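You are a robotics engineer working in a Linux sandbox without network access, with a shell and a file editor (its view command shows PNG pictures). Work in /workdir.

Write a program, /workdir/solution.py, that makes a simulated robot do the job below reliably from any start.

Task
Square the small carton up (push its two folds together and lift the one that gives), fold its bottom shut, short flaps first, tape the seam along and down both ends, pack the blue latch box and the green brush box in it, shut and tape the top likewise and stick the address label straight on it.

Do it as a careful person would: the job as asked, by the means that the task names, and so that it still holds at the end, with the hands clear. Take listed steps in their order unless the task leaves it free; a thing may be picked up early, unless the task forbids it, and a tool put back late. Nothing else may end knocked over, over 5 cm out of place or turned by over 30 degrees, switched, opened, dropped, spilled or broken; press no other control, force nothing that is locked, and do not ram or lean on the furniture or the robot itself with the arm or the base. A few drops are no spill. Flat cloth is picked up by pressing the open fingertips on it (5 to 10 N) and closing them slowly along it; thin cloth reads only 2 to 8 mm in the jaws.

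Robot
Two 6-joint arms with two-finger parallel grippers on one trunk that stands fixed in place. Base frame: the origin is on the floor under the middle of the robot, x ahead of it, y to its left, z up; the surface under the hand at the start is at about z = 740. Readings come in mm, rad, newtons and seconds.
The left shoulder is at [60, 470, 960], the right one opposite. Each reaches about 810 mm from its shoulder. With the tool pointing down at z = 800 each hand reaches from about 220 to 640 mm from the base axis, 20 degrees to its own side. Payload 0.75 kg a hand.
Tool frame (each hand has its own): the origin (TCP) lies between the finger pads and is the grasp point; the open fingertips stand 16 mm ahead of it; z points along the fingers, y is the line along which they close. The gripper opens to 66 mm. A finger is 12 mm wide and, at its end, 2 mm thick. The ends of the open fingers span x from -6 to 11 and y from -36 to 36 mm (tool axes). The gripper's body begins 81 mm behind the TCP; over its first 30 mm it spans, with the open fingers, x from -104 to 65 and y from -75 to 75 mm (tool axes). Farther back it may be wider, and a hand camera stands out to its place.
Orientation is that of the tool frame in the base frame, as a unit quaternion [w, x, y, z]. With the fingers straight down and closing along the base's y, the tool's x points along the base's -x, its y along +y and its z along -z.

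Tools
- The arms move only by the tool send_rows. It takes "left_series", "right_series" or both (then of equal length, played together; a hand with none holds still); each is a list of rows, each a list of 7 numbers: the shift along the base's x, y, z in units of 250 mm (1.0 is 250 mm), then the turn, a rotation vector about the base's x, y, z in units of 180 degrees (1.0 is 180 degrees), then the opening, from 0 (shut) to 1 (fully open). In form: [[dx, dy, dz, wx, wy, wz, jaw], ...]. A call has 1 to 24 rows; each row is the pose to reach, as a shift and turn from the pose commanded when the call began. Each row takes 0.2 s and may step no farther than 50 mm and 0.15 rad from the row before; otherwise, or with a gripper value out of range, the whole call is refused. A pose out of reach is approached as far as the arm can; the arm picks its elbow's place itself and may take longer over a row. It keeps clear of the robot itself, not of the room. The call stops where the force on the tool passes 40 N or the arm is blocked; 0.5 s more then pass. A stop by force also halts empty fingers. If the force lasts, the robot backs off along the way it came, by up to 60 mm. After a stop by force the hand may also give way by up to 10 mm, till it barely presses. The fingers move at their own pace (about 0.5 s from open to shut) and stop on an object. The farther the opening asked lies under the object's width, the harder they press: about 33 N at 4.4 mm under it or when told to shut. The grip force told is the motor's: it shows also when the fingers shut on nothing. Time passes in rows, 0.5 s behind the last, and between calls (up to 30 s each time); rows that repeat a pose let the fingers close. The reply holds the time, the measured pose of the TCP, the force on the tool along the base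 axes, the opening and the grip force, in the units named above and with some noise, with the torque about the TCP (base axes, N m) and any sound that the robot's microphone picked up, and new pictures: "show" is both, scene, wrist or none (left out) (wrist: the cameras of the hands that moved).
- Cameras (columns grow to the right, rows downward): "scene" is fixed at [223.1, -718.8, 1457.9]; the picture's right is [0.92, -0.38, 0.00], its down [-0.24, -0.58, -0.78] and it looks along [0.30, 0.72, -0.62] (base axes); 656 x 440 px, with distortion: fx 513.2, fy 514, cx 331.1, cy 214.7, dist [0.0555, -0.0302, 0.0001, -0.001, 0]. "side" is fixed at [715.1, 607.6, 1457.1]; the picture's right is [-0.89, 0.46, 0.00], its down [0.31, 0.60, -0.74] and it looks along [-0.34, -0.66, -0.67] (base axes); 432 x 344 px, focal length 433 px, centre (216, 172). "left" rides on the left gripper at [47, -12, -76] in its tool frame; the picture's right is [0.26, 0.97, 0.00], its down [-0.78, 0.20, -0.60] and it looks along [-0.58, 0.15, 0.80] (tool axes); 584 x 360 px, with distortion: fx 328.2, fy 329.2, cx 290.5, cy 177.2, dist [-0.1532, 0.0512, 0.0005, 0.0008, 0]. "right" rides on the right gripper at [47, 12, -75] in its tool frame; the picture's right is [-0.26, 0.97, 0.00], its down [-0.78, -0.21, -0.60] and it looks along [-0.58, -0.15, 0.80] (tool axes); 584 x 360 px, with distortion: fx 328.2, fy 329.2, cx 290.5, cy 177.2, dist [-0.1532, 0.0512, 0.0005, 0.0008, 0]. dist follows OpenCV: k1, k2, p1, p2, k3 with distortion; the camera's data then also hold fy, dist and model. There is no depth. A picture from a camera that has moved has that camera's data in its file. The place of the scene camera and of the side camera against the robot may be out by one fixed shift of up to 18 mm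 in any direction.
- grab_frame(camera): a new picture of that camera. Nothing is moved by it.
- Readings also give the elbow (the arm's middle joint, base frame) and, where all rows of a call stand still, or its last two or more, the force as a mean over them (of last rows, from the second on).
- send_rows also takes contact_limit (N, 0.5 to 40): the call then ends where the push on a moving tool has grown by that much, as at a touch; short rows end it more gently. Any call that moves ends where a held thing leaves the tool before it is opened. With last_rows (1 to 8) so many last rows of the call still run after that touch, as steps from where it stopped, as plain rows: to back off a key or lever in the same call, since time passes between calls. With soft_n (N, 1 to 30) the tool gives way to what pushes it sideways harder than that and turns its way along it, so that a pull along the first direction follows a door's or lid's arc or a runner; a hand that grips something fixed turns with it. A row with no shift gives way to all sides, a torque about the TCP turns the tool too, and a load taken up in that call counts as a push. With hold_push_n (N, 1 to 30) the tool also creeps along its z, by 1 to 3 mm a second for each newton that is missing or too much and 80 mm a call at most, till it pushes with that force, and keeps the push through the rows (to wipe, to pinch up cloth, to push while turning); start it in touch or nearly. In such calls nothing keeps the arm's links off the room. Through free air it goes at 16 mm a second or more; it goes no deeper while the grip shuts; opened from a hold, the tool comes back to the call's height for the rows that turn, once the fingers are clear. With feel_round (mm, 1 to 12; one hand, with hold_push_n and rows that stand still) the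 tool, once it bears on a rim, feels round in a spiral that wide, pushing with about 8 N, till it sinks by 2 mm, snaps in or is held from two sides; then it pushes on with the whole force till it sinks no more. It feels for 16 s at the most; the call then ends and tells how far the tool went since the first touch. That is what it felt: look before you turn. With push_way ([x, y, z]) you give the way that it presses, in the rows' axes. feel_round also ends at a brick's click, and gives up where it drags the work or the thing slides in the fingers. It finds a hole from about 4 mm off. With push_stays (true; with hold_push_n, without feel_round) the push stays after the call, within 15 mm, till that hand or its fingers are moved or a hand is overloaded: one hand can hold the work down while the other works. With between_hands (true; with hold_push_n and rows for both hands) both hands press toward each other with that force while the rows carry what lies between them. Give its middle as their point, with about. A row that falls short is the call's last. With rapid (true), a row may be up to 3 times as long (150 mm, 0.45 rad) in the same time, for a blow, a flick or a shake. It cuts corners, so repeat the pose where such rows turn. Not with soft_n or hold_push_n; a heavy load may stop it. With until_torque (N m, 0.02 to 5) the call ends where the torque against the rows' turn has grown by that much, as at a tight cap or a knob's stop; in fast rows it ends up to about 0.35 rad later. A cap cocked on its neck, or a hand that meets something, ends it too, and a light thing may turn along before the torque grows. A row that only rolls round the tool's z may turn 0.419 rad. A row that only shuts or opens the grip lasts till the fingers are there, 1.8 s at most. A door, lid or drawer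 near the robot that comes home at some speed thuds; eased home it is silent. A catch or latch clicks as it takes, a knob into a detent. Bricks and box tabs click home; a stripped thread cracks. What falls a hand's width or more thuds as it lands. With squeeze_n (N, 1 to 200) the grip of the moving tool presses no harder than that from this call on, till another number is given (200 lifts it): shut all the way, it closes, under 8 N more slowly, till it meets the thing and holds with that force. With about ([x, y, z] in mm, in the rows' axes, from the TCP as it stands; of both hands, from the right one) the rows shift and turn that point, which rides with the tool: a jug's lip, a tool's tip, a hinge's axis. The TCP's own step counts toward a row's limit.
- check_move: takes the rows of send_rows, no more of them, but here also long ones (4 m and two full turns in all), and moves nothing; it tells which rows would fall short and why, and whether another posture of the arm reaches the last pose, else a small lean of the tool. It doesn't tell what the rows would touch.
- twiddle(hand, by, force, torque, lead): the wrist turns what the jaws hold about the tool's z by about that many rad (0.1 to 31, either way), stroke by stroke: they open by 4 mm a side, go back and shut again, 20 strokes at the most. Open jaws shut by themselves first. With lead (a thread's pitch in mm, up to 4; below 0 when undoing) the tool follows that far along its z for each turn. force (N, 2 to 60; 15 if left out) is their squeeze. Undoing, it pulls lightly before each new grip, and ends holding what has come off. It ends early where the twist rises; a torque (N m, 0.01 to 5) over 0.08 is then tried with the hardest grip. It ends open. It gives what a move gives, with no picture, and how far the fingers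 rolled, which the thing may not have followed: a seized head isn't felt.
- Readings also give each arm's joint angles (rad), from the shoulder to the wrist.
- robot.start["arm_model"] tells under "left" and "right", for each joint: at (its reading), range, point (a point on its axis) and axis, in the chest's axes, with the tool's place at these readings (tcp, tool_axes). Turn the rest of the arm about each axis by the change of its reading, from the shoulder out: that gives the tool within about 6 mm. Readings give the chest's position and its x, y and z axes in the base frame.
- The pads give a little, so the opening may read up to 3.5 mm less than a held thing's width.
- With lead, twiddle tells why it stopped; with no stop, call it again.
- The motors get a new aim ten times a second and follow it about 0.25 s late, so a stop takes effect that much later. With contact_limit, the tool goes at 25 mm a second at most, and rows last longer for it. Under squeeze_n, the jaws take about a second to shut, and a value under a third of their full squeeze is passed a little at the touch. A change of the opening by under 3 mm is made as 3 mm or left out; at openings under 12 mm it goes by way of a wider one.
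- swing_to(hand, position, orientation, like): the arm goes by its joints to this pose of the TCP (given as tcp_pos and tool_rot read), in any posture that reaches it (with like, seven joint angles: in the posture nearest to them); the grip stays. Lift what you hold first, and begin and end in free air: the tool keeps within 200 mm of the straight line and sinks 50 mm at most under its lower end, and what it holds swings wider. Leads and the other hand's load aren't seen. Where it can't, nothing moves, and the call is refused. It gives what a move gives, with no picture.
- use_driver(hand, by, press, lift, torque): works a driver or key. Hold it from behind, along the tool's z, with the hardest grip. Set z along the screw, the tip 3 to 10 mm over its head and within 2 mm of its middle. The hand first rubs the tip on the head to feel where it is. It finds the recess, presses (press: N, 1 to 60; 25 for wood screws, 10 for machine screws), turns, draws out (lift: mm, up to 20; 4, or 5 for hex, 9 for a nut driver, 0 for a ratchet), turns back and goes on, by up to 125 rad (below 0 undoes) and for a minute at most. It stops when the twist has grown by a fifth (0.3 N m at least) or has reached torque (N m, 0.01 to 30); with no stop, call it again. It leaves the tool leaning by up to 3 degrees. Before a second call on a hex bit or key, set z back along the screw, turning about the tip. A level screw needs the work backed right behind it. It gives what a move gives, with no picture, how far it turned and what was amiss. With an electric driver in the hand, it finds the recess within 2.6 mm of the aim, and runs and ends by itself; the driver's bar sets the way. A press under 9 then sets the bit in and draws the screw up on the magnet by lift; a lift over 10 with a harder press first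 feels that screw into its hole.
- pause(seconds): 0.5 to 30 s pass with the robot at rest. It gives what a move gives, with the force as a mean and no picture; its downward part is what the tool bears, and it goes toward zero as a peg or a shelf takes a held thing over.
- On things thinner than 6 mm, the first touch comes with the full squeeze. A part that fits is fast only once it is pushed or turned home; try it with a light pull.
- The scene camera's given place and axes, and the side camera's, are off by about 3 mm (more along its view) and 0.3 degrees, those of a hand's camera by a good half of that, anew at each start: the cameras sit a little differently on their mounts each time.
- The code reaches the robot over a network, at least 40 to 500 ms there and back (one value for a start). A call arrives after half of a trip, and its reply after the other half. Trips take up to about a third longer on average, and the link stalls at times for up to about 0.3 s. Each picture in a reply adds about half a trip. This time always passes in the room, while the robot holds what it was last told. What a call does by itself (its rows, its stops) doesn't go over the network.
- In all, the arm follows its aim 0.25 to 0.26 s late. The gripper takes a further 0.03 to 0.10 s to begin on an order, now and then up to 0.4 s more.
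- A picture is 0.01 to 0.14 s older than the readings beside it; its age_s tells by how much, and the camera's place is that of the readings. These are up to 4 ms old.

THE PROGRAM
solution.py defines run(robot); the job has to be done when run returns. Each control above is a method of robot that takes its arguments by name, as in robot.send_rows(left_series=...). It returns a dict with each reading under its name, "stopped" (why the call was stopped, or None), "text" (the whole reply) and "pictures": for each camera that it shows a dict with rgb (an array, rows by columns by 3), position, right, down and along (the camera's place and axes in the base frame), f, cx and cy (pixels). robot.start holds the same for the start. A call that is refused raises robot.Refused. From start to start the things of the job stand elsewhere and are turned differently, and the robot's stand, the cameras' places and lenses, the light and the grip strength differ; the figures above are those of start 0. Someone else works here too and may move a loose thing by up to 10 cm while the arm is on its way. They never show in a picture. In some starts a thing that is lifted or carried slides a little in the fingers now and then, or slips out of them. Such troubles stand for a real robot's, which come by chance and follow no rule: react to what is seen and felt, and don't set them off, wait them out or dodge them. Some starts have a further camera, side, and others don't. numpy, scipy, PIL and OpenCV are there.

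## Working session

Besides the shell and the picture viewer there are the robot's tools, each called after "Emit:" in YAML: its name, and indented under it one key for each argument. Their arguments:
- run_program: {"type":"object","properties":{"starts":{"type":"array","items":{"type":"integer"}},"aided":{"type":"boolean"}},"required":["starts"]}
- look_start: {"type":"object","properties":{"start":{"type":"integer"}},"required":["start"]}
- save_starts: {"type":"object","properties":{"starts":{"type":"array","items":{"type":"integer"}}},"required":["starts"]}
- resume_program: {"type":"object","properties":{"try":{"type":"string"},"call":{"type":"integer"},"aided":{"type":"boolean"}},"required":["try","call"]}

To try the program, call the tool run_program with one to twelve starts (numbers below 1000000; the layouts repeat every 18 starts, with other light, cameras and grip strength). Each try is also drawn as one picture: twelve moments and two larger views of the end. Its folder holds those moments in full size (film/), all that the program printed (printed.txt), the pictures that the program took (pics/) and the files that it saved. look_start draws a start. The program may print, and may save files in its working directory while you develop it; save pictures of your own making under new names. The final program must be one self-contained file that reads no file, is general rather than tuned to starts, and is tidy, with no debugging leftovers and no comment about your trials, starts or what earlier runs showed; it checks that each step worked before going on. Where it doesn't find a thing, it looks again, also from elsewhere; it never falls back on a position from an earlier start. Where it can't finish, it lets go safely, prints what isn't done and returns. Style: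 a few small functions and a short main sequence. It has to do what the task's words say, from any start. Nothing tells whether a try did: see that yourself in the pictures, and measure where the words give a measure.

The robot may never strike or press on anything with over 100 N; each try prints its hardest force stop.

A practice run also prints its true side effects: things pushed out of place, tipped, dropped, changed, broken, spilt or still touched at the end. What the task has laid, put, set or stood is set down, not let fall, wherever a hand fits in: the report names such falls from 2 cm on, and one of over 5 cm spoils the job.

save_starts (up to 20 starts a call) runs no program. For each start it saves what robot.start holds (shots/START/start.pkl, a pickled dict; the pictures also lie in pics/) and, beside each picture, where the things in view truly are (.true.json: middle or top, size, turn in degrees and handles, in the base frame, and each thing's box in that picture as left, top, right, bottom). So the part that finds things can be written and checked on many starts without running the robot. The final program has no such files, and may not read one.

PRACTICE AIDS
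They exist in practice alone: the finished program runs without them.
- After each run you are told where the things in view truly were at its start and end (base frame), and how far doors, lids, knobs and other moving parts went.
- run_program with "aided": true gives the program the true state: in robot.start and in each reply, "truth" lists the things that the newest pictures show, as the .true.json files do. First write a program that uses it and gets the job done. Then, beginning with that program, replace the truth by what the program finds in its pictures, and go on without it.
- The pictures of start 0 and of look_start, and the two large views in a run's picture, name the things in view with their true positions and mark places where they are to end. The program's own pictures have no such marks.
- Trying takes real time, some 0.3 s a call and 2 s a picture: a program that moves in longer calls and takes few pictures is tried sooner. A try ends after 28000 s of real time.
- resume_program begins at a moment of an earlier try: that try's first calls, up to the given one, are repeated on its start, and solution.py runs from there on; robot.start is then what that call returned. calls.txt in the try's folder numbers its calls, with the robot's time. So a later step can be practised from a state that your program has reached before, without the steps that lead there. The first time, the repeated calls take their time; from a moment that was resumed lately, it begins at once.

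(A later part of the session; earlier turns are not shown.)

Emit:
run_program:
  starts: [229,230,231,232,233,234,235,236,240,241,243,246]

```text
start 229: the program ran to its end; ended at 1584 s after 569 calls; force stops 5, the hardest at 40 N; side effects: none; picture: runs/075_start229/film.png
truly, at the start (base frame, mm): small carton middle [445.0, -55.0, 742.0], turned -90.0 degrees; blue latch box middle [562.0, 100.0, 760.0], turned -76.0 degrees; small carton inside top [400.0, -55.0, 818.0], turned -90.0 degrees; green brush box middle [321.0, 248.0, 756.0], turned -106.0 degrees; address label middle [550.0, 220.0, 815.0], turned -90.0 degrees; small carton back bottom flap middle [356.0, -205.0, 751.0], turned to 0.0 degrees (shut 90.0, open 0.0); small carton front bottom flap middle [356.0, -55.0, 742.0], turned to 0.0 degrees (shut 90.0, open 0.0); label feeder middle [576.0, 220.0, 777.0], turned -90.0 degrees; small carton left bottom flap middle [360.0, -20.0, 748.0], turned to 0.0 degrees (shut 90.0, open 0.0); small carton right bottom flap middle [360.0, -240.0, 744.0], turned to -0.0 degrees (shut 90.0, open 0.0); small carton back wall middle [445.0, -205.0, 751.0], turned to 178.0 degrees (shut 90.0, open 0.0); small carton left wall middle [445.0, -20.0, 748.0], turned to 2.0 degrees (shut 90.0, open 0.0); small carton right wall middle [445.0, -240.0, 744.0], turned to 2.0 degrees (shut 90.0, open 0.0); small carton back top flap middle [534.0, -205.0, 751.0], turned to 0.0 degrees (shut 90.0, open 0.0); small carton left top flap middle [530.0, -20.0, 748.0], turned to 0.0 degrees (shut 90.0, open 0.0); small carton front top flap middle [534.0, -55.0, 742.0], turned to 0.0 degrees (shut 90.0, open 0.0)
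truly, at the end (base frame, mm): small carton middle [372.0, -170.0, 793.0], turned 139.0 degrees; blue latch box middle [442.0, -82.0, 767.0], turned 46.0 degrees; small carton inside top [422.0, -112.0, 748.0], turned 139.0 degrees; green brush box middle [393.0, -133.0, 763.0], turned 48.0 degrees; address label middle [446.0, -89.0, 845.0], turned -131.0 degrees; small carton front top flap middle [397.0, -141.0, 843.0], turned to 90.3 degrees (shut 90.0, open 0.0); small carton left top flap middle [476.0, -159.0, 837.0], turned to 94.2 degrees (shut 90.0, open 0.0); yellow tape gun middle [461.0, -476.0, 769.0], turned 10.0 degrees; small carton left wall middle [505.0, -183.0, 793.0], turned to 88.4 degrees (shut 90.0, open 0.0); small carton right top flap middle [365.0, -61.0, 837.0], turned to 93.9 degrees (shut 90.0, open 0.0); small carton back top flap middle [444.0, -80.0, 843.0], turned to 90.3 degrees (shut 90.0, open 0.0); small carton front bottom flap middle [396.0, -141.0, 742.0], turned to 89.9 degrees (shut 90.0, open 0.0); small carton left bottom flap middle [475.0, -159.0, 746.0], turned to 89.7 degrees (shut 90.0, open 0.0); label feeder middle [576.0, 220.0, 777.0], turned -90.0 degrees; small carton right wall middle [336.0, -37.0, 793.0], turned to 88.4 degrees (shut 90.0, open 0.0); small carton back wall middle [469.0, -51.0, 792.0], turned to 91.6 degrees (shut 90.0, open 0.0)
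truly, parts that move: small carton back bottom flap turns from 90 (shut) to 0 (open) degrees: 0 at the start, -67.2 to 90.6 on the way, 89.9 at the end; small carton front bottom flap turns from 90 (shut) to 0 (open) degrees: 0 at the start, -63.5 to 90.6 on the way, 89.9 at the end; small carton left bottom flap turns from 90 (shut) to 0 (open) degrees: 0 at the start, 0 to 164.2 on the way, 89.7 at the end; small carton right bottom flap turns from 90 (shut) to 0 (open) degrees: -0 at the start, -4.4 to 160.7 on the way, 89.7 at the end; small carton back wall turns from 90 (shut) to 0 (open) degrees: 178 at the start, 45 to 178 on the way, 91.6 at the end; small carton left wall turns from 90 (shut) to 0 (open) degrees: 2 at the start, 2 to 135 on the way, 88.4 at the end; small carton right wall turns from 90 (shut) to 0 (open) degrees: 2 at the start, 2 to 135 on the way, 88.4 at the end; small carton back top flap turns from 90 (shut) to 0 (open) degrees: 0 at the start, -66.2 to 90.5 on the way, 90.3 at the end
Trying to tape the top: the tape is not cut.
The carton is packed, taped and labelled.

start 230: the program ran to its end; ended at 890 s after 323 calls; force stops 0; side effects: none; picture: runs/075_start230/film.png
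truly, at the start (base frame, mm): small carton middle [407.0, -192.0, 742.0], turned -63.0 degrees; blue latch box middle [315.0, 27.0, 760.0], turned -166.0 degrees; small carton inside top [367.0, -213.0, 818.0], turned -63.0 degrees; green brush box middle [440.0, 23.0, 756.0], turned -16.0 degrees; address label middle [573.0, 48.0, 815.0], turned -113.0 degrees; small carton left bottom flap middle [315.0, -200.0, 748.0], turned to 0.0 degrees (shut 90.0, open 0.0); small carton front bottom flap middle [328.0, -233.0, 742.0], turned to 0.0 degrees (shut 90.0, open 0.0); small carton left wall middle [391.0, -161.0, 748.0], turned to 2.0 degrees (shut 90.0, open 0.0); small carton back bottom flap middle [397.0, -366.0, 751.0], turned to 0.0 degrees (shut 90.0, open 0.0); small carton back wall middle [476.0, -325.0, 751.0], turned to 178.0 degrees (shut 90.0, open 0.0); small carton left top flap middle [466.0, -122.0, 748.0], turned to 0.0 degrees (shut 90.0, open 0.0); small carton front top flap middle [486.0, -151.0, 742.0], turned to 0.0 degrees (shut 90.0, open 0.0); small carton back top flap middle [554.0, -284.0, 751.0], turned to 0.0 degrees (shut 90.0, open 0.0); label feeder middle [597.0, 38.0, 777.0], turned -113.0 degrees
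truly, at the end (base frame, mm): small carton middle [448.0, -50.0, 866.0], turned 138.0 degrees; blue latch box middle [287.0, 199.0, 760.0], turned 180.0 degrees; small carton inside top [397.0, -107.0, 911.0], turned 138.0 degrees; green brush box middle [496.0, 158.0, 756.0], turned 0.0 degrees; address label middle [573.0, 48.0, 815.0], turned -113.0 degrees; small carton back bottom flap middle [360.0, -137.0, 941.0], turned to 52.1 degrees (shut 90.0, open 0.0); small carton back wall middle [340.0, -159.0, 866.0], turned to 92.6 degrees (shut 90.0, open 0.0); small carton left bottom flap middle [450.0, -153.0, 909.0], turned to 96.7 degrees (shut 90.0, open 0.0); small carton left wall middle [477.0, -180.0, 866.0], turned to 87.4 degrees (shut 90.0, open 0.0); small carton back top flap middle [341.0, -158.0, 778.0], turned to 1.6 degrees (shut 90.0, open 0.0); small carton front bottom flap middle [428.0, -72.0, 941.0], turned to 52.1 degrees (shut 90.0, open 0.0); small carton right bottom flap middle [338.0, -56.0, 911.0], turned to 92.6 degrees (shut 90.0, open 0.0); small carton left top flap middle [477.0, -180.0, 782.0], turned to -0.9 degrees (shut 90.0, open 0.0); yellow tape gun middle [584.0, -466.0, 767.0], turned 147.0 degrees; small carton right wall middle [311.0, -29.0, 866.0], turned to 87.4 degrees (shut 90.0, open 0.0); small carton right top flap middle [311.0, -29.0, 782.0], turned to -0.0 degrees (shut 90.0, open 0.0)
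truly, parts that move: small carton left bottom flap turns from 90 (shut) to 0 (open) degrees: 0 at the start, 0 to 165.9 on the way, 96.7 at the end; small carton front bottom flap turns from 90 (shut) to 0 (open) degrees: 0 at the start, -68.3 to 90.5 on the way, 52.1 at the end; small carton left wall turns from 90 (shut) to 0 (open) degrees: 2 at the start, 2 to 135 on the way, 87.4 at the end; small carton back bottom flap turns from 90 (shut) to 0 (open) degrees: 0 at the start, -68.1 to 90.4 on the way, 52.1 at the end; small carton back wall turns from 90 (shut) to 0 (open) degrees: 178 at the start, 45 to 178 on the way, 92.6 at the end; small carton left top flap turns from 90 (shut) to 0 (open) degrees: 0 at the start, -0.9 to 0 on the way, -0.9 at the end; small carton front top flap turns from 90 (shut) to 0 (open) degrees: 0 at the start, -0.2 to 1.5 on the way, 0.6 at the end; small carton back top flap turns from 90 (shut) to 0 (open) degrees: 0 at the start, -1.7 to 2.8 on the way, 1.6 at the end
Trying to tape the bottom: the tape gun has slipped out of the right hand.
Trying to tape the bottom: the tape gun has fallen out of reach.
Trying to tape the bottom: the tape gun has fallen out of reach.
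Trying to tape the bottom: the tape gun has fallen out of reach.
Not done: tape the bottom; put the tape gun back; turn the carton over; open the top out; pack the blue box; pack the green box; fold the top shut; tape the top; stick the label on; put the tape gun back

start 231: the program ran to its end; ended at 1499 s after 548 calls; force stops 0; side effects: none; picture: runs/075_start231/film.png
truly, at the start (base frame, mm): small carton middle [445.0, -55.0, 742.0], turned -90.0 degrees; blue latch box middle [333.0, 174.0, 760.0], turned 91.0 degrees; small carton inside top [400.0, -55.0, 818.0], turned -90.0 degrees; green brush box middle [441.0, 223.0, 756.0], turned -109.0 degrees; address label middle [550.0, 220.0, 815.0], turned -90.0 degrees; small carton front bottom flap middle [356.0, -55.0, 742.0], turned to 0.0 degrees (shut 90.0, open 0.0); small carton left bottom flap middle [360.0, -20.0, 748.0], turned to 0.0 degrees (shut 90.0, open 0.0); small carton back bottom flap middle [356.0, -205.0, 751.0], turned to 0.0 degrees (shut 90.0, open 0.0); small carton right bottom flap middle [360.0, -240.0, 744.0], turned to -0.0 degrees (shut 90.0, open 0.0); small carton left wall middle [445.0, -20.0, 748.0], turned to 2.0 degrees (shut 90.0, open 0.0); small carton back wall middle [445.0, -205.0, 751.0], turned to 178.0 degrees (shut 90.0, open 0.0); label feeder middle [576.0, 220.0, 777.0], turned -90.0 degrees; small carton right wall middle [445.0, -240.0, 744.0], turned to 2.0 degrees (shut 90.0, open 0.0); small carton left top flap middle [530.0, -20.0, 748.0], turned to 0.0 degrees (shut 90.0, open 0.0); small carton front top flap middle [534.0, -55.0, 742.0], turned to 0.0 degrees (shut 90.0, open 0.0); small carton back top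 flap middle [534.0, -205.0, 751.0], turned to 0.0 degrees (shut 90.0, open 0.0)
truly, at the end (base frame, mm): small carton middle [341.0, -149.0, 793.0], turned 136.0 degrees; blue latch box middle [414.0, -66.0, 767.0], turned -135.0 degrees; small carton inside top [395.0, -94.0, 748.0], turned 136.0 degrees; green brush box middle [368.0, -119.0, 763.0], turned -136.0 degrees; address label middle [418.0, -71.0, 846.0], turned -134.0 degrees; small carton front top flap middle [368.0, -122.0, 843.0], turned to 90.2 degrees (shut 90.0, open 0.0); small carton left top flap middle [446.0, -145.0, 835.0], turned to 95.6 degrees (shut 90.0, open 0.0); yellow tape gun middle [466.0, -477.0, 769.0], turned 10.0 degrees; small carton left wall middle [473.0, -171.0, 792.0], turned to 88.4 degrees (shut 90.0, open 0.0); small carton back top flap middle [419.0, -64.0, 843.0], turned to 90.5 degrees (shut 90.0, open 0.0); small carton front bottom flap middle [368.0, -122.0, 742.0], turned to 89.9 degrees (shut 90.0, open 0.0); small carton left bottom flap middle [445.0, -145.0, 746.0], turned to 89.7 degrees (shut 90.0, open 0.0); label feeder middle [576.0, 220.0, 777.0], turned -90.0 degrees; small carton back wall middle [445.0, -36.0, 792.0], turned to 91.6 degrees (shut 90.0, open 0.0); small carton back bottom flap middle [419.0, -64.0, 742.0], turned to 89.9 degrees (shut 90.0, open 0.0)
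truly, parts that move: small carton front bottom flap turns from 90 (shut) to 0 (open) degrees: 0 at the start, -65.8 to 90.6 on the way, 89.9 at the end; small carton left bottom flap turns from 90 (shut) to 0 (open) degrees: 0 at the start, 0 to 165.7 on the way, 89.7 at the end; small carton back bottom flap turns from 90 (shut) to 0 (open) degrees: 0 at the start, -67.3 to 90.6 on the way, 89.9 at the end; small carton right bottom flap turns from 90 (shut) to 0 (open) degrees: -0 at the start, -4.1 to 164 on the way, 89.7 at the end; small carton left wall turns from 90 (shut) to 0 (open) degrees: 2 at the start, 2 to 135 on the way, 88.4 at the end; small carton back wall turns from 90 (shut) to 0 (open) degrees: 178 at the start, 45 to 178 on the way, 91.6 at the end; small carton right wall turns from 90 (shut) to 0 (open) degrees: 2 at the start, 2 to 135 on the way, 88.4 at the end; small carton left top flap turns from 90 (shut) to 0 (open) degrees: 0 at the start, 0 to 163.7 on the way, 95.6 at the end
The carton is packed, taped and labelled.

start 232: the program ran to its end; ended at 1567 s after 611 calls; force stops 0; side effects: none; picture: runs/075_start232/film.png
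truly, at the start (base frame, mm): small carton middle [359.0, -152.0, 742.0], turned -93.0 degrees; blue latch box middle [374.0, 44.0, 760.0], turned -78.0 degrees; small carton inside top [314.0, -149.0, 818.0], turned -93.0 degrees; green brush box middle [449.0, 236.0, 756.0], turned 169.0 degrees; address label middle [546.0, 125.0, 815.0], turned -80.0 degrees; small carton left wall middle [360.0, -117.0, 748.0], turned to 2.0 degrees (shut 90.0, open 0.0); small carton left bottom flap middle [276.0, -112.0, 748.0], turned to 0.0 degrees (shut 90.0, open 0.0); small carton front bottom flap middle [270.0, -147.0, 742.0], turned to 0.0 degrees (shut 90.0, open 0.0); small carton left top flap middle [445.0, -121.0, 748.0], turned to 0.0 degrees (shut 90.0, open 0.0); small carton front top flap middle [447.0, -156.0, 742.0], turned to 0.0 degrees (shut 90.0, open 0.0); small carton back wall middle [351.0, -301.0, 751.0], turned to 178.0 degrees (shut 90.0, open 0.0); small carton back bottom flap middle [262.0, -297.0, 751.0], turned to 0.0 degrees (shut 90.0, open 0.0); small carton back top flap middle [439.0, -306.0, 751.0], turned to 0.0 degrees (shut 90.0, open 0.0); small carton right wall middle [349.0, -337.0, 744.0], turned to 2.0 degrees (shut 90.0, open 0.0); label feeder middle [572.0, 130.0, 777.0], turned -80.0 degrees; small carton right bottom flap middle [264.0, -332.0, 744.0], turned to -0.0 degrees (shut 90.0, open 0.0)
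truly, at the end (base frame, mm): small carton middle [353.0, -152.0, 792.0], turned 136.0 degrees; blue latch box middle [422.0, -65.0, 767.0], turned 44.0 degrees; small carton inside top [406.0, -97.0, 748.0], turned 136.0 degrees; green brush box middle [376.0, -116.0, 763.0], turned -136.0 degrees; address label middle [429.0, -71.0, 845.0], turned -133.0 degrees; small carton front top flap middle [379.0, -125.0, 843.0], turned to 90.2 degrees (shut 90.0, open 0.0); small carton left top flap middle [456.0, -148.0, 835.0], turned to 96.0 degrees (shut 90.0, open 0.0); small carton left wall middle [484.0, -173.0, 792.0], turned to 87.5 degrees (shut 90.0, open 0.0); yellow tape gun middle [519.0, -513.0, 769.0], turned 11.0 degrees; small carton back top flap middle [429.0, -65.0, 843.0], turned to 90.4 degrees (shut 90.0, open 0.0); small carton front bottom flap middle [379.0, -125.0, 742.0], turned to 90.0 degrees (shut 90.0, open 0.0); small carton left bottom flap middle [456.0, -148.0, 745.0], turned to 89.7 degrees (shut 90.0, open 0.0); small carton back wall middle [455.0, -38.0, 792.0], turned to 92.5 degrees (shut 90.0, open 0.0); small carton back bottom flap middle [429.0, -65.0, 742.0], turned to 90.0 degrees (shut 90.0, open 0.0); label feeder middle [572.0, 130.0, 777.0], turned -80.0 degrees
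truly, parts that move: small carton left wall turns from 90 (shut) to 0 (open) degrees: 2 at the start, 2 to 135 on the way, 87.5 at the end; small carton left bottom flap turns from 90 (shut) to 0 (open) degrees: 0 at the start, 0 to 166 on the way, 89.7 at the end; small carton front bottom flap turns from 90 (shut) to 0 (open) degrees: 0 at the start, -66 to 90.5 on the way, 90 at the end; small carton left top flap turns from 90 (shut) to 0 (open) degrees: 0 at the start, 0 to 166.3 on the way, 96 at the end; small carton front top flap turns from 90 (shut) to 0 (open) degrees: 0 at the start, -68.3 to 90.5 on the way, 90.2 at the end; small carton back wall turns from 90 (shut) to 0 (open) degrees: 178 at the start, 45 to 178 on the way, 92.5 at the end; small carton back bottom flap turns from 90 (shut) to 0 (open) degrees: 0 at the start, -67.9 to 90.4 on the way, 90 at the end; small carton back top flap turns from 90 (shut) to 0 (open) degrees: 0 at the start, -66.9 to 90.4 on the way, 90.4 at the end
Trying to tape the top: the tape does not run along the seam and down both ends.
The carton is packed, taped and labelled.

start 233: the program ran to its end; ended at 1441 s after 519 calls; force stops 0; side effects: none; picture: runs/075_start233/film.png
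truly, at the start (base frame, mm): small carton middle [400.0, -124.0, 742.0], turned -77.0 degrees; blue latch box middle [422.0, 107.0, 760.0], turned 122.0 degrees; small carton inside top [357.0, -135.0, 818.0], turned -77.0 degrees; green brush box middle [515.0, 225.0, 756.0], turned -126.0 degrees; address label middle [633.0, 80.0, 815.0], turned -127.0 degrees; small carton left bottom flap middle [309.0, -110.0, 748.0], turned to 0.0 degrees (shut 90.0, open 0.0); small carton front bottom flap middle [314.0, -145.0, 742.0], turned to 0.0 degrees (shut 90.0, open 0.0); small carton left wall middle [392.0, -90.0, 748.0], turned to 2.0 degrees (shut 90.0, open 0.0); small carton back bottom flap middle [348.0, -291.0, 751.0], turned to 0.0 degrees (shut 90.0, open 0.0); small carton back wall middle [435.0, -270.0, 751.0], turned to 178.0 degrees (shut 90.0, open 0.0); small carton right bottom flap middle [360.0, -324.0, 744.0], turned to -0.0 degrees (shut 90.0, open 0.0); small carton left top flap middle [475.0, -71.0, 748.0], turned to 0.0 degrees (shut 90.0, open 0.0); small carton front top flap middle [487.0, -104.0, 742.0], turned to 0.0 degrees (shut 90.0, open 0.0); small carton right wall middle [443.0, -305.0, 744.0], turned to 2.0 degrees (shut 90.0, open 0.0); small carton back top flap middle [521.0, -250.0, 751.0], turned to 0.0 degrees (shut 90.0, open 0.0); small carton right top flap middle [526.0, -285.0, 744.0], turned to -0.0 degrees (shut 90.0, open 0.0)
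truly, at the end (base frame, mm): small carton middle [342.0, -151.0, 793.0], turned 135.0 degrees; blue latch box middle [417.0, -68.0, 767.0], turned -138.0 degrees; small carton inside top [396.0, -97.0, 748.0], turned 135.0 degrees; address label middle [421.0, -73.0, 845.0], turned -135.0 degrees; small carton front top flap middle [369.0, -124.0, 843.0], turned to 90.1 degrees (shut 90.0, open 0.0); small carton left top flap middle [445.0, -148.0, 835.0], turned to 96.0 degrees (shut 90.0, open 0.0); small carton left wall middle [473.0, -174.0, 792.0], turned to 87.5 degrees (shut 90.0, open 0.0); small carton back top flap middle [419.0, -65.0, 843.0], turned to 90.4 degrees (shut 90.0, open 0.0); yellow tape gun middle [528.0, -514.0, 769.0], turned 22.0 degrees; small carton front bottom flap middle [369.0, -124.0, 742.0], turned to 89.9 degrees (shut 90.0, open 0.0); small carton left bottom flap middle [445.0, -148.0, 746.0], turned to 89.7 degrees (shut 90.0, open 0.0); small carton back wall middle [446.0, -38.0, 792.0], turned to 92.5 degrees (shut 90.0, open 0.0); small carton back bottom flap middle [419.0, -65.0, 742.0], turned to 89.9 degrees (shut 90.0, open 0.0)
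truly, parts that move: small carton left bottom flap turns from 90 (shut) to 0 (open) degrees: 0 at the start, 0 to 166.5 on the way, 89.7 at the end; small carton front bottom flap turns from 90 (shut) to 0 (open) degrees: 0 at the start, -67.1 to 90.5 on the way, 89.9 at the end; small carton left wall turns from 90 (shut) to 0 (open) degrees: 2 at the start, 2 to 135 on the way, 87.5 at the end; small carton back bottom flap turns from 90 (shut) to 0 (open) degrees: 0 at the start, -68.3 to 90.4 on the way, 89.9 at the end; small carton back wall turns from 90 (shut) to 0 (open) degrees: 178 at the start, 45 to 178 on the way, 92.5 at the end; small carton right bottom flap turns from 90 (shut) to 0 (open) degrees: -0 at the start, -5.5 to 161.3 on the way, 89.7 at the end; small carton left top flap turns from 90 (shut) to 0 (open) degrees: 0 at the start, 0 to 165.5 on the way, 96 at the end; small carton front top flap turns from 90 (shut) to 0 (open) degrees: 0 at the start, -68 to 90.5 on the way, 90.1 at the end
The carton is packed, taped and labelled.

start 234: the program ran to its end; ended at 1574 s after 521 calls; force stops 0; side effects: none; picture: runs/075_start234/film.png
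truly, at the start (base frame, mm): small carton middle [287.0, 16.0, 742.0], turned -87.0 degrees; blue latch box middle [537.0, 102.0, 760.0], turned -81.0 degrees; small carton inside top [242.0, 14.0, 818.0], turned -87.0 degrees; green brush box middle [317.0, 254.0, 756.0], turned -62.0 degrees; address label middle [548.0, 232.0, 815.0], turned -72.0 degrees; label feeder middle [573.0, 240.0, 777.0], turned -72.0 degrees; small carton back wall middle [295.0, -133.0, 751.0], turned to 178.0 degrees (shut 90.0, open 0.0); small carton left wall middle [285.0, 51.0, 748.0], turned to 2.0 degrees (shut 90.0, open 0.0); small carton back bottom flap middle [207.0, -139.0, 751.0], turned to 0.0 degrees (shut 90.0, open 0.0); small carton front bottom flap middle [198.0, 11.0, 742.0], turned to 0.0 degrees (shut 90.0, open 0.0); small carton left bottom flap middle [200.0, 46.0, 748.0], turned to 0.0 degrees (shut 90.0, open 0.0); small carton back top flap middle [384.0, -128.0, 751.0], turned to 0.0 degrees (shut 90.0, open 0.0); small carton front top flap middle [375.0, 21.0, 742.0], turned to 0.0 degrees (shut 90.0, open 0.0); small carton left top flap middle [370.0, 56.0, 748.0], turned to 0.0 degrees (shut 90.0, open 0.0); small carton right wall middle [297.0, -169.0, 744.0], turned to 2.0 degrees (shut 90.0, open 0.0); small carton right bottom flap middle [212.0, -173.0, 744.0], turned to -0.0 degrees (shut 90.0, open 0.0)
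truly, at the end (base frame, mm): small carton middle [345.0, -148.0, 792.0], turned 134.0 degrees; blue latch box middle [422.0, -70.0, 767.0], turned -137.0 degrees; small carton inside top [400.0, -95.0, 748.0], turned 134.0 degrees; green brush box middle [371.0, -115.0, 763.0], turned 43.0 degrees; address label middle [424.0, -70.0, 845.0], turned -136.0 degrees; yellow tape gun middle [434.0, -470.0, 769.0], turned 35.0 degrees; small carton front top flap middle [373.0, -122.0, 843.0], turned to 90.1 degrees (shut 90.0, open 0.0); small carton left top flap middle [448.0, -147.0, 834.0], turned to 97.6 degrees (shut 90.0, open 0.0); small carton left wall middle [476.0, -174.0, 792.0], turned to 87.5 degrees (shut 90.0, open 0.0); small carton back top flap middle [424.0, -64.0, 843.0], turned to 90.5 degrees (shut 90.0, open 0.0); small carton front bottom flap middle [373.0, -122.0, 742.0], turned to 90.0 degrees (shut 90.0, open 0.0); label feeder middle [573.0, 240.0, 777.0], turned -72.0 degrees; small carton left bottom flap middle [448.0, -147.0, 745.0], turned to 89.7 degrees (shut 90.0, open 0.0); small carton right top flap middle [348.0, -39.0, 836.0], turned to 95.4 degrees (shut 90.0, open 0.0); small carton right wall middle [321.0, -12.0, 792.0], turned to 87.5 degrees (shut 90.0, open 0.0); small carton back bottom flap middle [424.0, -64.0, 742.0], turned to 90.0 degrees (shut 90.0, open 0.0)
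truly, parts that move: small carton back wall turns from 90 (shut) to 0 (open) degrees: 178 at the start, 45 to 178 on the way, 92.5 at the end; small carton left wall turns from 90 (shut) to 0 (open) degrees: 2 at the start, 2 to 135 on the way, 87.5 at the end; small carton back bottom flap turns from 90 (shut) to 0 (open) degrees: 0 at the start, -68.5 to 90.4 on the way, 90 at the end; small carton front bottom flap turns from 90 (shut) to 0 (open) degrees: 0 at the start, -65.9 to 90.5 on the way, 90 at the end; small carton left bottom flap turns from 90 (shut) to 0 (open) degrees: 0 at the start, 0 to 167.1 on the way, 89.7 at the end; small carton back top flap turns from 90 (shut) to 0 (open) degrees: 0 at the start, -65.8 to 90.5 on the way, 90.5 at the end; small carton front top flap turns from 90 (shut) to 0 (open) degrees: 0 at the start, -68.2 to 90.5 on the way, 90.1 at the end; small carton left top flap turns from 90 (shut) to 0 (open) degrees: 0 at the start, 0 to 166.4 on the way, 97.6 at the end
The carton is packed, taped and labelled.

start 235: the program ran to its end; ended at 1367 s after 551 calls; force stops 0; side effects: none; picture: runs/075_start235/film.png
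truly, at the start (base frame, mm): small carton middle [438.0, -84.0, 742.0], turned -119.0 degrees; blue latch box middle [360.0, 152.0, 760.0], turned 55.0 degrees; small carton inside top [399.0, -62.0, 818.0], turned -119.0 degrees; green brush box middle [539.0, 93.0, 756.0], turned 82.0 degrees; address label middle [484.0, 229.0, 815.0], turned -72.0 degrees; small carton back wall middle [366.0, -215.0, 751.0], turned to 178.0 degrees (shut 90.0, open 0.0); small carton back bottom flap middle [288.0, -172.0, 751.0], turned to 0.0 degrees (shut 90.0, open 0.0); small carton back top flap middle [444.0, -258.0, 751.0], turned to 0.0 degrees (shut 90.0, open 0.0); small carton right bottom flap middle [275.0, -205.0, 744.0], turned to -0.0 degrees (shut 90.0, open 0.0); label feeder middle [509.0, 237.0, 777.0], turned -72.0 degrees; small carton left wall middle [455.0, -53.0, 748.0], turned to 2.0 degrees (shut 90.0, open 0.0); small carton front bottom flap middle [361.0, -41.0, 742.0], turned to 0.0 degrees (shut 90.0, open 0.0); small carton front top flap middle [516.0, -127.0, 742.0], turned to 0.0 degrees (shut 90.0, open 0.0); small carton left bottom flap middle [381.0, -12.0, 748.0], turned to 0.0 degrees (shut 90.0, open 0.0); small carton left top flap middle [530.0, -94.0, 748.0], turned to 0.0 degrees (shut 90.0, open 0.0); carton leaflet middle [750.0, -131.0, 873.0], turned -86.0 degrees
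truly, at the end (base frame, mm): small carton middle [342.0, -153.0, 793.0], turned 135.0 degrees; blue latch box middle [416.0, -69.0, 767.0], turned 44.0 degrees; small carton inside top [396.0, -99.0, 748.0], turned 135.0 degrees; green brush box middle [368.0, -120.0, 763.0], turned 44.0 degrees; address label middle [425.0, -74.0, 845.0], turned -135.0 degrees; small carton front top flap middle [369.0, -126.0, 843.0], turned to 90.2 degrees (shut 90.0, open 0.0); small carton left top flap middle [446.0, -150.0, 836.0], turned to 94.8 degrees (shut 90.0, open 0.0); label feeder middle [509.0, 237.0, 777.0], turned -72.0 degrees; yellow tape gun middle [461.0, -514.0, 769.0], turned -6.0 degrees; small carton left wall middle [474.0, -176.0, 792.0], turned to 88.3 degrees (shut 90.0, open 0.0); small carton back top flap middle [421.0, -68.0, 843.0], turned to 90.4 degrees (shut 90.0, open 0.0); small carton front bottom flap middle [369.0, -126.0, 742.0], turned to 89.9 degrees (shut 90.0, open 0.0); small carton right top flap middle [343.0, -44.0, 837.0], turned to 93.2 degrees (shut 90.0, open 0.0); small carton left bottom flap middle [446.0, -150.0, 746.0], turned to 89.7 degrees (shut 90.0, open 0.0); small carton right wall middle [316.0, -18.0, 792.0], turned to 88.3 degrees (shut 90.0, open 0.0); small carton back wall middle [447.0, -41.0, 792.0], turned to 91.7 degrees (shut 90.0, open 0.0)
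truly, parts that move: small carton back wall turns from 90 (shut) to 0 (open) degrees: 178 at the start, 45 to 178 on the way, 91.7 at the end; small carton back bottom flap turns from 90 (shut) to 0 (open) degrees: 0 at the start, -68.1 to 90.4 on the way, 89.9 at the end; small carton back top flap turns from 90 (shut) to 0 (open) degrees: 0 at the start, -67.6 to 90.5 on the way, 90.4 at the end; small carton right bottom flap turns from 90 (shut) to 0 (open) degrees: -0 at the start, -5 to 162.3 on the way, 89.7 at the end; small carton left wall turns from 90 (shut) to 0 (open) degrees: 2 at the start, 2 to 135 on the way, 88.3 at the end; small carton front bottom flap turns from 90 (shut) to 0 (open) degrees: 0 at the start, -65.7 to 90.5 on the way, 89.9 at the end; small carton front top flap turns from 90 (shut) to 0 (open) degrees: 0 at the start, -67.6 to 90.5 on the way, 90.2 at the end; small carton left bottom flap turns from 90 (shut) to 0 (open) degrees: 0 at the start, 0 to 165.8 on the way, 89.7 at the end
The carton is packed, taped and labelled.

start 236: the program ran to its end; ended at 2202 s after 740 calls; force stops 0; side effects: none; picture: runs/075_start236/film.png
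truly, at the start (base frame, mm): small carton middle [438.0, -281.0, 742.0], turned -90.0 degrees; blue latch box middle [279.0, -82.0, 760.0], turned -36.0 degrees; small carton inside top [393.0, -281.0, 818.0], turned -90.0 degrees; green brush box middle [351.0, 115.0, 756.0], turned 119.0 degrees; address label middle [537.0, -43.0, 815.0], turned -59.0 degrees; small carton left bottom flap middle [352.0, -246.0, 748.0], turned to 0.0 degrees (shut 90.0, open 0.0); small carton front bottom flap middle [349.0, -281.0, 742.0], turned to 0.0 degrees (shut 90.0, open 0.0); small carton left wall middle [437.0, -246.0, 748.0], turned to 2.0 degrees (shut 90.0, open 0.0); small carton back bottom flap middle [350.0, -431.0, 751.0], turned to 0.0 degrees (shut 90.0, open 0.0); small carton back wall middle [438.0, -431.0, 751.0], turned to 178.0 degrees (shut 90.0, open 0.0); small carton right bottom flap middle [354.0, -466.0, 744.0], turned to -0.0 degrees (shut 90.0, open 0.0); small carton left top flap middle [522.0, -245.0, 748.0], turned to 0.0 degrees (shut 90.0, open 0.0); small carton front top flap middle [526.0, -280.0, 742.0], turned to 0.0 degrees (shut 90.0, open 0.0); small carton right wall middle [439.0, -466.0, 744.0], turned to 2.0 degrees (shut 90.0, open 0.0); small carton back top flap middle [527.0, -430.0, 751.0], turned to 0.0 degrees (shut 90.0, open 0.0); label feeder middle [559.0, -29.0, 777.0], turned -59.0 degrees
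truly, at the end (base frame, mm): small carton middle [283.0, -2.0, 793.0], turned 144.0 degrees; blue latch box middle [343.0, 91.0, 767.0], turned 57.0 degrees; small carton inside top [328.0, 60.0, 748.0], turned 144.0 degrees; green brush box middle [303.0, 34.0, 763.0], turned -126.0 degrees; address label middle [304.0, 40.0, 846.0], turned 54.0 degrees; small carton right top flap middle [267.0, 106.0, 837.0], turned to 93.8 degrees (shut 90.0, open 0.0); small carton back top flap middle [346.0, 95.0, 843.0], turned to 89.9 degrees (shut 90.0, open 0.0); small carton back wall middle [368.0, 126.0, 792.0], turned to 92.5 degrees (shut 90.0, open 0.0); small carton right wall middle [235.0, 127.0, 792.0], turned to 87.5 degrees (shut 90.0, open 0.0); small carton front top flap middle [306.0, 29.0, 843.0], turned to 90.2 degrees (shut 90.0, open 0.0); small carton back bottom flap middle [346.0, 95.0, 742.0], turned to 89.9 degrees (shut 90.0, open 0.0); small carton left top flap middle [385.0, 18.0, 836.0], turned to 94.4 degrees (shut 90.0, open 0.0); small carton front bottom flap middle [306.0, 29.0, 742.0], turned to 89.9 degrees (shut 90.0, open 0.0); small carton left wall middle [417.0, -3.0, 792.0], turned to 87.5 degrees (shut 90.0, open 0.0)
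truly, parts that move: small carton left bottom flap turns from 90 (shut) to 0 (open) degrees: 0 at the start, 0 to 163.3 on the way, 89.7 at the end; small carton front bottom flap turns from 90 (shut) to 0 (open) degrees: 0 at the start, -64.8 to 90.4 on the way, 89.9 at the end; small carton left wall turns from 90 (shut) to 0 (open) degrees: 2 at the start, 2 to 135 on the way, 87.5 at the end; small carton back bottom flap turns from 90 (shut) to 0 (open) degrees: 0 at the start, -67.8 to 90.4 on the way, 89.9 at the end; small carton back wall turns from 90 (shut) to 0 (open) degrees: 178 at the start, 45 to 178 on the way, 92.5 at the end; small carton right bottom flap turns from 90 (shut) to 0 (open) degrees: -0 at the start, -5.3 to 162.9 on the way, 89.7 at the end; small carton left top flap turns from 90 (shut) to 0 (open) degrees: 0 at the start, 0 to 163.2 on the way, 94.4 at the end; small carton front top flap turns from 90 (shut) to 0 (open) degrees: 0 at the start, -68.8 to 90.4 on the way, 90.2 at the end
Trying to tape the bottom: the tape does not run along the seam and down both ends.
Trying to tape the bottom: the tape does not run along the seam and down both ends.
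The carton is packed, taped and labelled.

start 240: the program ran to its end; ended at 1343 s after 534 calls; force stops 0; side effects: none; picture: runs/075_start240/film.png
truly, at the start (base frame, mm): small carton middle [375.0, -117.0, 742.0], turned -64.0 degrees; blue latch box middle [442.0, 82.0, 760.0], turned -79.0 degrees; small carton inside top [334.0, -136.0, 818.0], turned -64.0 degrees; green brush box middle [310.0, 111.0, 756.0], turned 170.0 degrees; address label middle [581.0, 147.0, 815.0], turned -83.0 degrees; small carton left bottom flap middle [283.0, -122.0, 748.0], turned to 0.0 degrees (shut 90.0, open 0.0); small carton front bottom flap middle [295.0, -155.0, 742.0], turned to 0.0 degrees (shut 90.0, open 0.0); small carton left wall middle [359.0, -85.0, 748.0], turned to 2.0 degrees (shut 90.0, open 0.0); small carton left top flap middle [436.0, -48.0, 748.0], turned to 0.0 degrees (shut 90.0, open 0.0); small carton back bottom flap middle [360.0, -290.0, 751.0], turned to 0.0 degrees (shut 90.0, open 0.0); small carton back wall middle [440.0, -251.0, 751.0], turned to 178.0 degrees (shut 90.0, open 0.0); small carton right bottom flap middle [379.0, -320.0, 744.0], turned to -0.0 degrees (shut 90.0, open 0.0); small carton front top flap middle [454.0, -78.0, 742.0], turned to 0.0 degrees (shut 90.0, open 0.0); label feeder middle [607.0, 150.0, 777.0], turned -83.0 degrees; small carton back top flap middle [520.0, -212.0, 751.0], turned to 0.0 degrees (shut 90.0, open 0.0)
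truly, at the end (base frame, mm): small carton middle [340.0, -155.0, 793.0], turned 133.0 degrees; blue latch box middle [421.0, -78.0, 767.0], turned -140.0 degrees; small carton inside top [396.0, -103.0, 748.0], turned 133.0 degrees; green brush box middle [367.0, -123.0, 763.0], turned -138.0 degrees; address label middle [420.0, -80.0, 845.0], turned -137.0 degrees; small carton front top flap middle [368.0, -129.0, 843.0], turned to 90.2 degrees (shut 90.0, open 0.0); small carton left top flap middle [444.0, -156.0, 835.0], turned to 96.2 degrees (shut 90.0, open 0.0); small carton left wall middle [471.0, -182.0, 792.0], turned to 87.5 degrees (shut 90.0, open 0.0); yellow tape gun middle [472.0, -561.0, 769.0], turned 17.0 degrees; small carton back top flap middle [420.0, -72.0, 843.0], turned to 90.4 degrees (shut 90.0, open 0.0); small carton front bottom flap middle [368.0, -129.0, 742.0], turned to 89.9 degrees (shut 90.0, open 0.0); small carton left bottom flap middle [443.0, -155.0, 745.0], turned to 89.7 degrees (shut 90.0, open 0.0); small carton right wall middle [318.0, -19.0, 792.0], turned to 87.5 degrees (shut 90.0, open 0.0); small carton back wall middle [448.0, -46.0, 792.0], turned to 92.5 degrees (shut 90.0, open 0.0); small carton back bottom flap middle [420.0, -72.0, 742.0], turned to 90.0 degrees (shut 90.0, open 0.0); small carton right bottom flap middle [345.0, -46.0, 745.0], turned to 89.7 degrees (shut 90.0, open 0.0)
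truly, parts that move: small carton left bottom flap turns from 90 (shut) to 0 (open) degrees: 0 at the start, 0 to 166 on the way, 89.7 at the end; small carton front bottom flap turns from 90 (shut) to 0 (open) degrees: 0 at the start, -66.6 to 90.5 on the way, 89.9 at the end; small carton left wall turns from 90 (shut) to 0 (open) degrees: 2 at the start, 2 to 135 on the way, 87.5 at the end; small carton left top flap turns from 90 (shut) to 0 (open) degrees: 0 at the start, 0 to 165.7 on the way, 96.2 at the end; small carton back bottom flap turns from 90 (shut) to 0 (open) degrees: 0 at the start, -68.3 to 90.4 on the way, 90 at the end; small carton back wall turns from 90 (shut) to 0 (open) degrees: 178 at the start, 45 to 178 on the way, 92.5 at the end; small carton right bottom flap turns from 90 (shut) to 0 (open) degrees: -0 at the start, -5.2 to 160.7 on the way, 89.7 at the end; small carton front top flap turns from 90 (shut) to 0 (open) degrees: 0 at the start, -68.4 to 90.5 on the way, 90.2 at the end
The carton is packed, taped and labelled.

start 241: the program ran to its end; ended at 1443 s after 541 calls; force stops 0; side effects: none; picture: runs/075_start241/film.png
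truly, at the start (base frame, mm): small carton middle [344.0, -228.0, 742.0], turned -85.0 degrees; blue latch box middle [321.0, -30.0, 760.0], turned 138.0 degrees; small carton inside top [300.0, -232.0, 818.0], turned -85.0 degrees; green brush box middle [317.0, 107.0, 756.0], turned 147.0 degrees; address label middle [446.0, 72.0, 815.0], turned -103.0 degrees; label feeder middle [472.0, 67.0, 777.0], turned -103.0 degrees; small carton back top flap middle [445.0, -370.0, 751.0], turned to 0.0 degrees (shut 90.0, open 0.0); small carton back wall middle [356.0, -377.0, 751.0], turned to 178.0 degrees (shut 90.0, open 0.0); yellow tape gun middle [404.0, -572.0, 769.0], turned 28.0 degrees; small carton right wall middle [359.0, -413.0, 744.0], turned to 2.0 degrees (shut 90.0, open 0.0); small carton left wall middle [341.0, -193.0, 748.0], turned to 2.0 degrees (shut 90.0, open 0.0); small carton left top flap middle [426.0, -186.0, 748.0], turned to 0.0 degrees (shut 90.0, open 0.0); small carton left bottom flap middle [257.0, -200.0, 748.0], turned to 0.0 degrees (shut 90.0, open 0.0); small carton back bottom flap middle [268.0, -385.0, 751.0], turned to 0.0 degrees (shut 90.0, open 0.0); small carton right bottom flap middle [274.0, -419.0, 744.0], turned to -0.0 degrees (shut 90.0, open 0.0); small carton front top flap middle [433.0, -221.0, 742.0], turned to 0.0 degrees (shut 90.0, open 0.0)
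truly, at the end (base frame, mm): small carton middle [292.0, -194.0, 793.0], turned 143.0 degrees; blue latch box middle [355.0, -100.0, 767.0], turned -128.0 degrees; small carton inside top [338.0, -132.0, 748.0], turned 143.0 degrees; green brush box middle [309.0, -155.0, 762.0], turned -127.0 degrees; address label middle [357.0, -102.0, 846.0], turned -126.0 degrees; small carton front top flap middle [315.0, -163.0, 843.0], turned to 90.2 degrees (shut 90.0, open 0.0); small carton left top flap middle [395.0, -176.0, 835.0], turned to 95.9 degrees (shut 90.0, open 0.0); small carton left wall middle [426.0, -198.0, 792.0], turned to 88.6 degrees (shut 90.0, open 0.0); small carton back top flap middle [358.0, -99.0, 843.0], turned to 90.4 degrees (shut 90.0, open 0.0); small carton right top flap middle [278.0, -87.0, 837.0], turned to 93.3 degrees (shut 90.0, open 0.0); yellow tape gun middle [416.0, -587.0, 769.0], turned 22.0 degrees; small carton front bottom flap middle [315.0, -163.0, 742.0], turned to 89.9 degrees (shut 90.0, open 0.0); small carton left bottom flap middle [395.0, -176.0, 746.0], turned to 89.7 degrees (shut 90.0, open 0.0); small carton right wall middle [247.0, -64.0, 792.0], turned to 88.6 degrees (shut 90.0, open 0.0); small carton back wall middle [381.0, -69.0, 792.0], turned to 91.4 degrees (shut 90.0, open 0.0); small carton back bottom flap middle [358.0, -99.0, 742.0], turned to 89.9 degrees (shut 90.0, open 0.0)
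truly, parts that move: small carton back top flap turns from 90 (shut) to 0 (open) degrees: 0 at the start, -68.3 to 90.5 on the way, 90.4 at the end; small carton back wall turns from 90 (shut) to 0 (open) degrees: 178 at the start, 45 to 178 on the way, 91.4 at the end; small carton right wall turns from 90 (shut) to 0 (open) degrees: 2 at the start, 2 to 135 on the way, 88.6 at the end; small carton left wall turns from 90 (shut) to 0 (open) degrees: 2 at the start, 2 to 135 on the way, 88.6 at the end; small carton left top flap turns from 90 (shut) to 0 (open) degrees: 0 at the start, 0 to 165.4 on the way, 95.9 at the end; small carton left bottom flap turns from 90 (shut) to 0 (open) degrees: 0 at the start, 0 to 166.1 on the way, 89.7 at the end; small carton back bottom flap turns from 90 (shut) to 0 (open) degrees: 0 at the start, -68.5 to 90.5 on the way, 89.9 at the end; small carton right bottom flap turns from 90 (shut) to 0 (open) degrees: -0 at the start, -5.7 to 155.1 on the way, 89.7 at the end
The carton is packed, taped and labelled.

start 243: the program ran to its end; ended at 839 s after 307 calls; force stops 0; side effects: none; picture: runs/075_start243/film.png
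truly, at the start (base frame, mm): small carton middle [545.0, -159.0, 742.0], turned -91.0 degrees; blue latch box middle [340.0, -35.0, 760.0], turned -87.0 degrees; small carton inside top [500.0, -158.0, 818.0], turned -91.0 degrees; green brush box middle [430.0, 59.0, 756.0], turned 145.0 degrees; address label middle [579.0, 115.0, 815.0], turned -65.0 degrees; small carton back bottom flap middle [453.0, -307.0, 751.0], turned to 0.0 degrees (shut 90.0, open 0.0); small carton front bottom flap middle [456.0, -157.0, 742.0], turned to 0.0 degrees (shut 90.0, open 0.0); small carton right bottom flap middle [456.0, -342.0, 744.0], turned to -0.0 degrees (shut 90.0, open 0.0); small carton left bottom flap middle [461.0, -122.0, 748.0], turned to 0.0 degrees (shut 90.0, open 0.0); small carton back wall middle [542.0, -308.0, 751.0], turned to 178.0 degrees (shut 90.0, open 0.0); small carton right wall middle [541.0, -344.0, 744.0], turned to 2.0 degrees (shut 90.0, open 0.0); small carton left wall middle [546.0, -123.0, 748.0], turned to 2.0 degrees (shut 90.0, open 0.0); small carton back top flap middle [631.0, -310.0, 751.0], turned to 0.0 degrees (shut 90.0, open 0.0); small carton right top flap middle [626.0, -345.0, 744.0], turned to -0.0 degrees (shut 90.0, open 0.0); small carton front top flap middle [634.0, -160.0, 742.0], turned to 0.0 degrees (shut 90.0, open 0.0); small carton left top flap middle [631.0, -125.0, 748.0], turned to 0.0 degrees (shut 90.0, open 0.0)
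truly, at the end (base frame, mm): small carton middle [394.0, 8.0, 866.0], turned 138.0 degrees; blue latch box middle [337.0, 212.0, 760.0], turned -90.0 degrees; small carton inside top [343.0, -49.0, 911.0], turned 138.0 degrees; green brush box middle [471.0, 195.0, 756.0], turned 150.0 degrees; address label middle [579.0, 115.0, 815.0], turned -65.0 degrees; small carton back bottom flap middle [306.0, -81.0, 942.0], turned to 48.8 degrees (shut 90.0, open 0.0); small carton back wall middle [287.0, -103.0, 866.0], turned to 92.5 degrees (shut 90.0, open 0.0); small carton left bottom flap middle [397.0, -95.0, 910.0], turned to 94.5 degrees (shut 90.0, open 0.0); small carton left wall middle [424.0, -122.0, 866.0], turned to 87.5 degrees (shut 90.0, open 0.0); yellow tape gun middle [576.0, -402.0, 767.0], turned 138.0 degrees; small carton back top flap middle [288.0, -102.0, 778.0], turned to 1.2 degrees (shut 90.0, open 0.0); small carton left top flap middle [424.0, -122.0, 782.0], turned to -0.1 degrees (shut 90.0, open 0.0); small carton front bottom flap middle [376.0, -13.0, 943.0], turned to 46.5 degrees (shut 90.0, open 0.0); small carton right wall middle [257.0, 27.0, 866.0], turned to 87.5 degrees (shut 90.0, open 0.0); small carton right bottom flap middle [285.0, 1.0, 912.0], turned to 91.8 degrees (shut 90.0, open 0.0); small carton right top flap middle [257.0, 27.0, 782.0], turned to 0.1 degrees (shut 90.0, open 0.0)
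truly, parts that move: small carton back bottom flap turns from 90 (shut) to 0 (open) degrees: 0 at the start, -68.7 to 90.4 on the way, 48.8 at the end; small carton front bottom flap turns from 90 (shut) to 0 (open) degrees: 0 at the start, -67.5 to 87 on the way, 46.5 at the end; small carton right bottom flap turns from 90 (shut) to 0 (open) degrees: -0 at the start, -4.6 to 159.4 on the way, 91.8 at the end; small carton left bottom flap turns from 90 (shut) to 0 (open) degrees: 0 at the start, 0 to 163.9 on the way, 94.5 at the end; small carton back wall turns from 90 (shut) to 0 (open) degrees: 178 at the start, 45 to 178 on the way, 92.5 at the end; small carton right wall turns from 90 (shut) to 0 (open) degrees: 2 at the start, 2 to 135 on the way, 87.5 at the end; small carton left wall turns from 90 (shut) to 0 (open) degrees: 2 at the start, 2 to 135 on the way, 87.5 at the end; small carton back top flap turns from 90 (shut) to 0 (open) degrees: 0 at the start, -0.5 to 2.1 on the way, 1.2 at the end
Trying to tape the bottom: the tape gun has slipped out of the right hand.
Trying to tape the bottom: the tape gun has fallen out of reach.
Trying to tape the bottom: the tape gun has fallen out of reach.
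Trying to tape the bottom: the tape gun has fallen out of reach.
Not done: tape the bottom; put the tape gun back; turn the carton over; open the top out; pack the blue box; pack the green box; fold the top shut; tape the top; stick the label on; put the tape gun back

start 246: the program ran to its end; ended at 1455 s after 562 calls; force stops 0; side effects: none; picture: runs/075_start246/film.png
truly, at the start (base frame, mm): small carton middle [417.0, -164.0, 742.0], turned -89.0 degrees; blue latch box middle [308.0, 44.0, 760.0], turned 72.0 degrees; small carton inside top [373.0, -166.0, 818.0], turned -89.0 degrees; green brush box middle [350.0, 192.0, 756.0], turned -92.0 degrees; address label middle [544.0, 39.0, 815.0], turned -84.0 degrees; small carton back wall middle [421.0, -314.0, 751.0], turned to 178.0 degrees (shut 90.0, open 0.0); small carton back bottom flap middle [332.0, -317.0, 751.0], turned to 0.0 degrees (shut 90.0, open 0.0); small carton back top flap middle [510.0, -312.0, 751.0], turned to 0.0 degrees (shut 90.0, open 0.0); small carton front bottom flap middle [329.0, -167.0, 742.0], turned to 0.0 degrees (shut 90.0, open 0.0); small carton left bottom flap middle [332.0, -131.0, 748.0], turned to 0.0 degrees (shut 90.0, open 0.0); small carton left wall middle [417.0, -129.0, 748.0], turned to 2.0 degrees (shut 90.0, open 0.0); small carton front top flap middle [506.0, -162.0, 742.0], turned to 0.0 degrees (shut 90.0, open 0.0); small carton left top flap middle [501.0, -127.0, 748.0], turned to 0.0 degrees (shut 90.0, open 0.0); yellow tape gun middle [415.0, -555.0, 769.0], turned 10.0 degrees; label feeder middle [570.0, 42.0, 777.0], turned -84.0 degrees; carton leaflet middle [766.0, -141.0, 873.0], turned -88.0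 degrees
truly, at the end (base frame, mm): small carton middle [302.0, -191.0, 793.0], turned 137.0 degrees; small carton inside top [354.0, -135.0, 748.0], turned 137.0 degrees; green brush box middle [326.0, -160.0, 763.0], turned -132.0 degrees; address label middle [381.0, -108.0, 845.0], turned -132.0 degrees; small carton front top flap middle [328.0, -163.0, 843.0], turned to 90.2 degrees (shut 90.0, open 0.0); small carton left top flap middle [405.0, -185.0, 837.0], turned to 94.0 degrees (shut 90.0, open 0.0); small carton left wall middle [434.0, -210.0, 792.0], turned to 88.0 degrees (shut 90.0, open 0.0); small carton back top flap middle [377.0, -103.0, 843.0], turned to 90.4 degrees (shut 90.0, open 0.0); yellow tape gun middle [420.0, -557.0, 769.0], turned 11.0 degrees; small carton right top flap middle [299.0, -82.0, 837.0], turned to 93.9 degrees (shut 90.0, open 0.0); small carton left bottom flap middle [405.0, -185.0, 746.0], turned to 89.7 degrees (shut 90.0, open 0.0); small carton front bottom flap middle [328.0, -164.0, 742.0], turned to 89.9 degrees (shut 90.0, open 0.0); small carton back wall middle [402.0, -76.0, 792.0], turned to 92.0 degrees (shut 90.0, open 0.0); small carton right wall middle [270.0, -57.0, 792.0], turned to 88.0 degrees (shut 90.0, open 0.0); small carton back bottom flap middle [376.0, -104.0, 742.0], turned to 89.9 degrees (shut 90.0, open 0.0)
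truly, parts that move: small carton back wall turns from 90 (shut) to 0 (open) degrees: 178 at the start, 45 to 178 on the way, 92 at the end; small carton back bottom flap turns from 90 (shut) to 0 (open) degrees: 0 at the start, -68.1 to 90.4 on the way, 89.9 at the end; small carton back top flap turns from 90 (shut) to 0 (open) degrees: 0 at the start, -67 to 90.5 on the way, 90.4 at the end; small carton front bottom flap turns from 90 (shut) to 0 (open) degrees: 0 at the start, -66.5 to 90.5 on the way, 89.9 at the end; small carton left bottom flap turns from 90 (shut) to 0 (open) degrees: 0 at the start, 0 to 164 on the way, 89.7 at the end; small carton left wall turns from 90 (shut) to 0 (open) degrees: 2 at the start, 2 to 135 on the way, 88 at the end; small carton front top flap turns from 90 (shut) to 0 (open) degrees: 0 at the start, -67.4 to 90.5 on the way, 90.2 at the end; small carton left top flap turns from 90 (shut) to 0 (open) degrees: 0 at the start, 0 to 163.1 on the way, 94 at the end
The carton is packed, taped and labelled.
```

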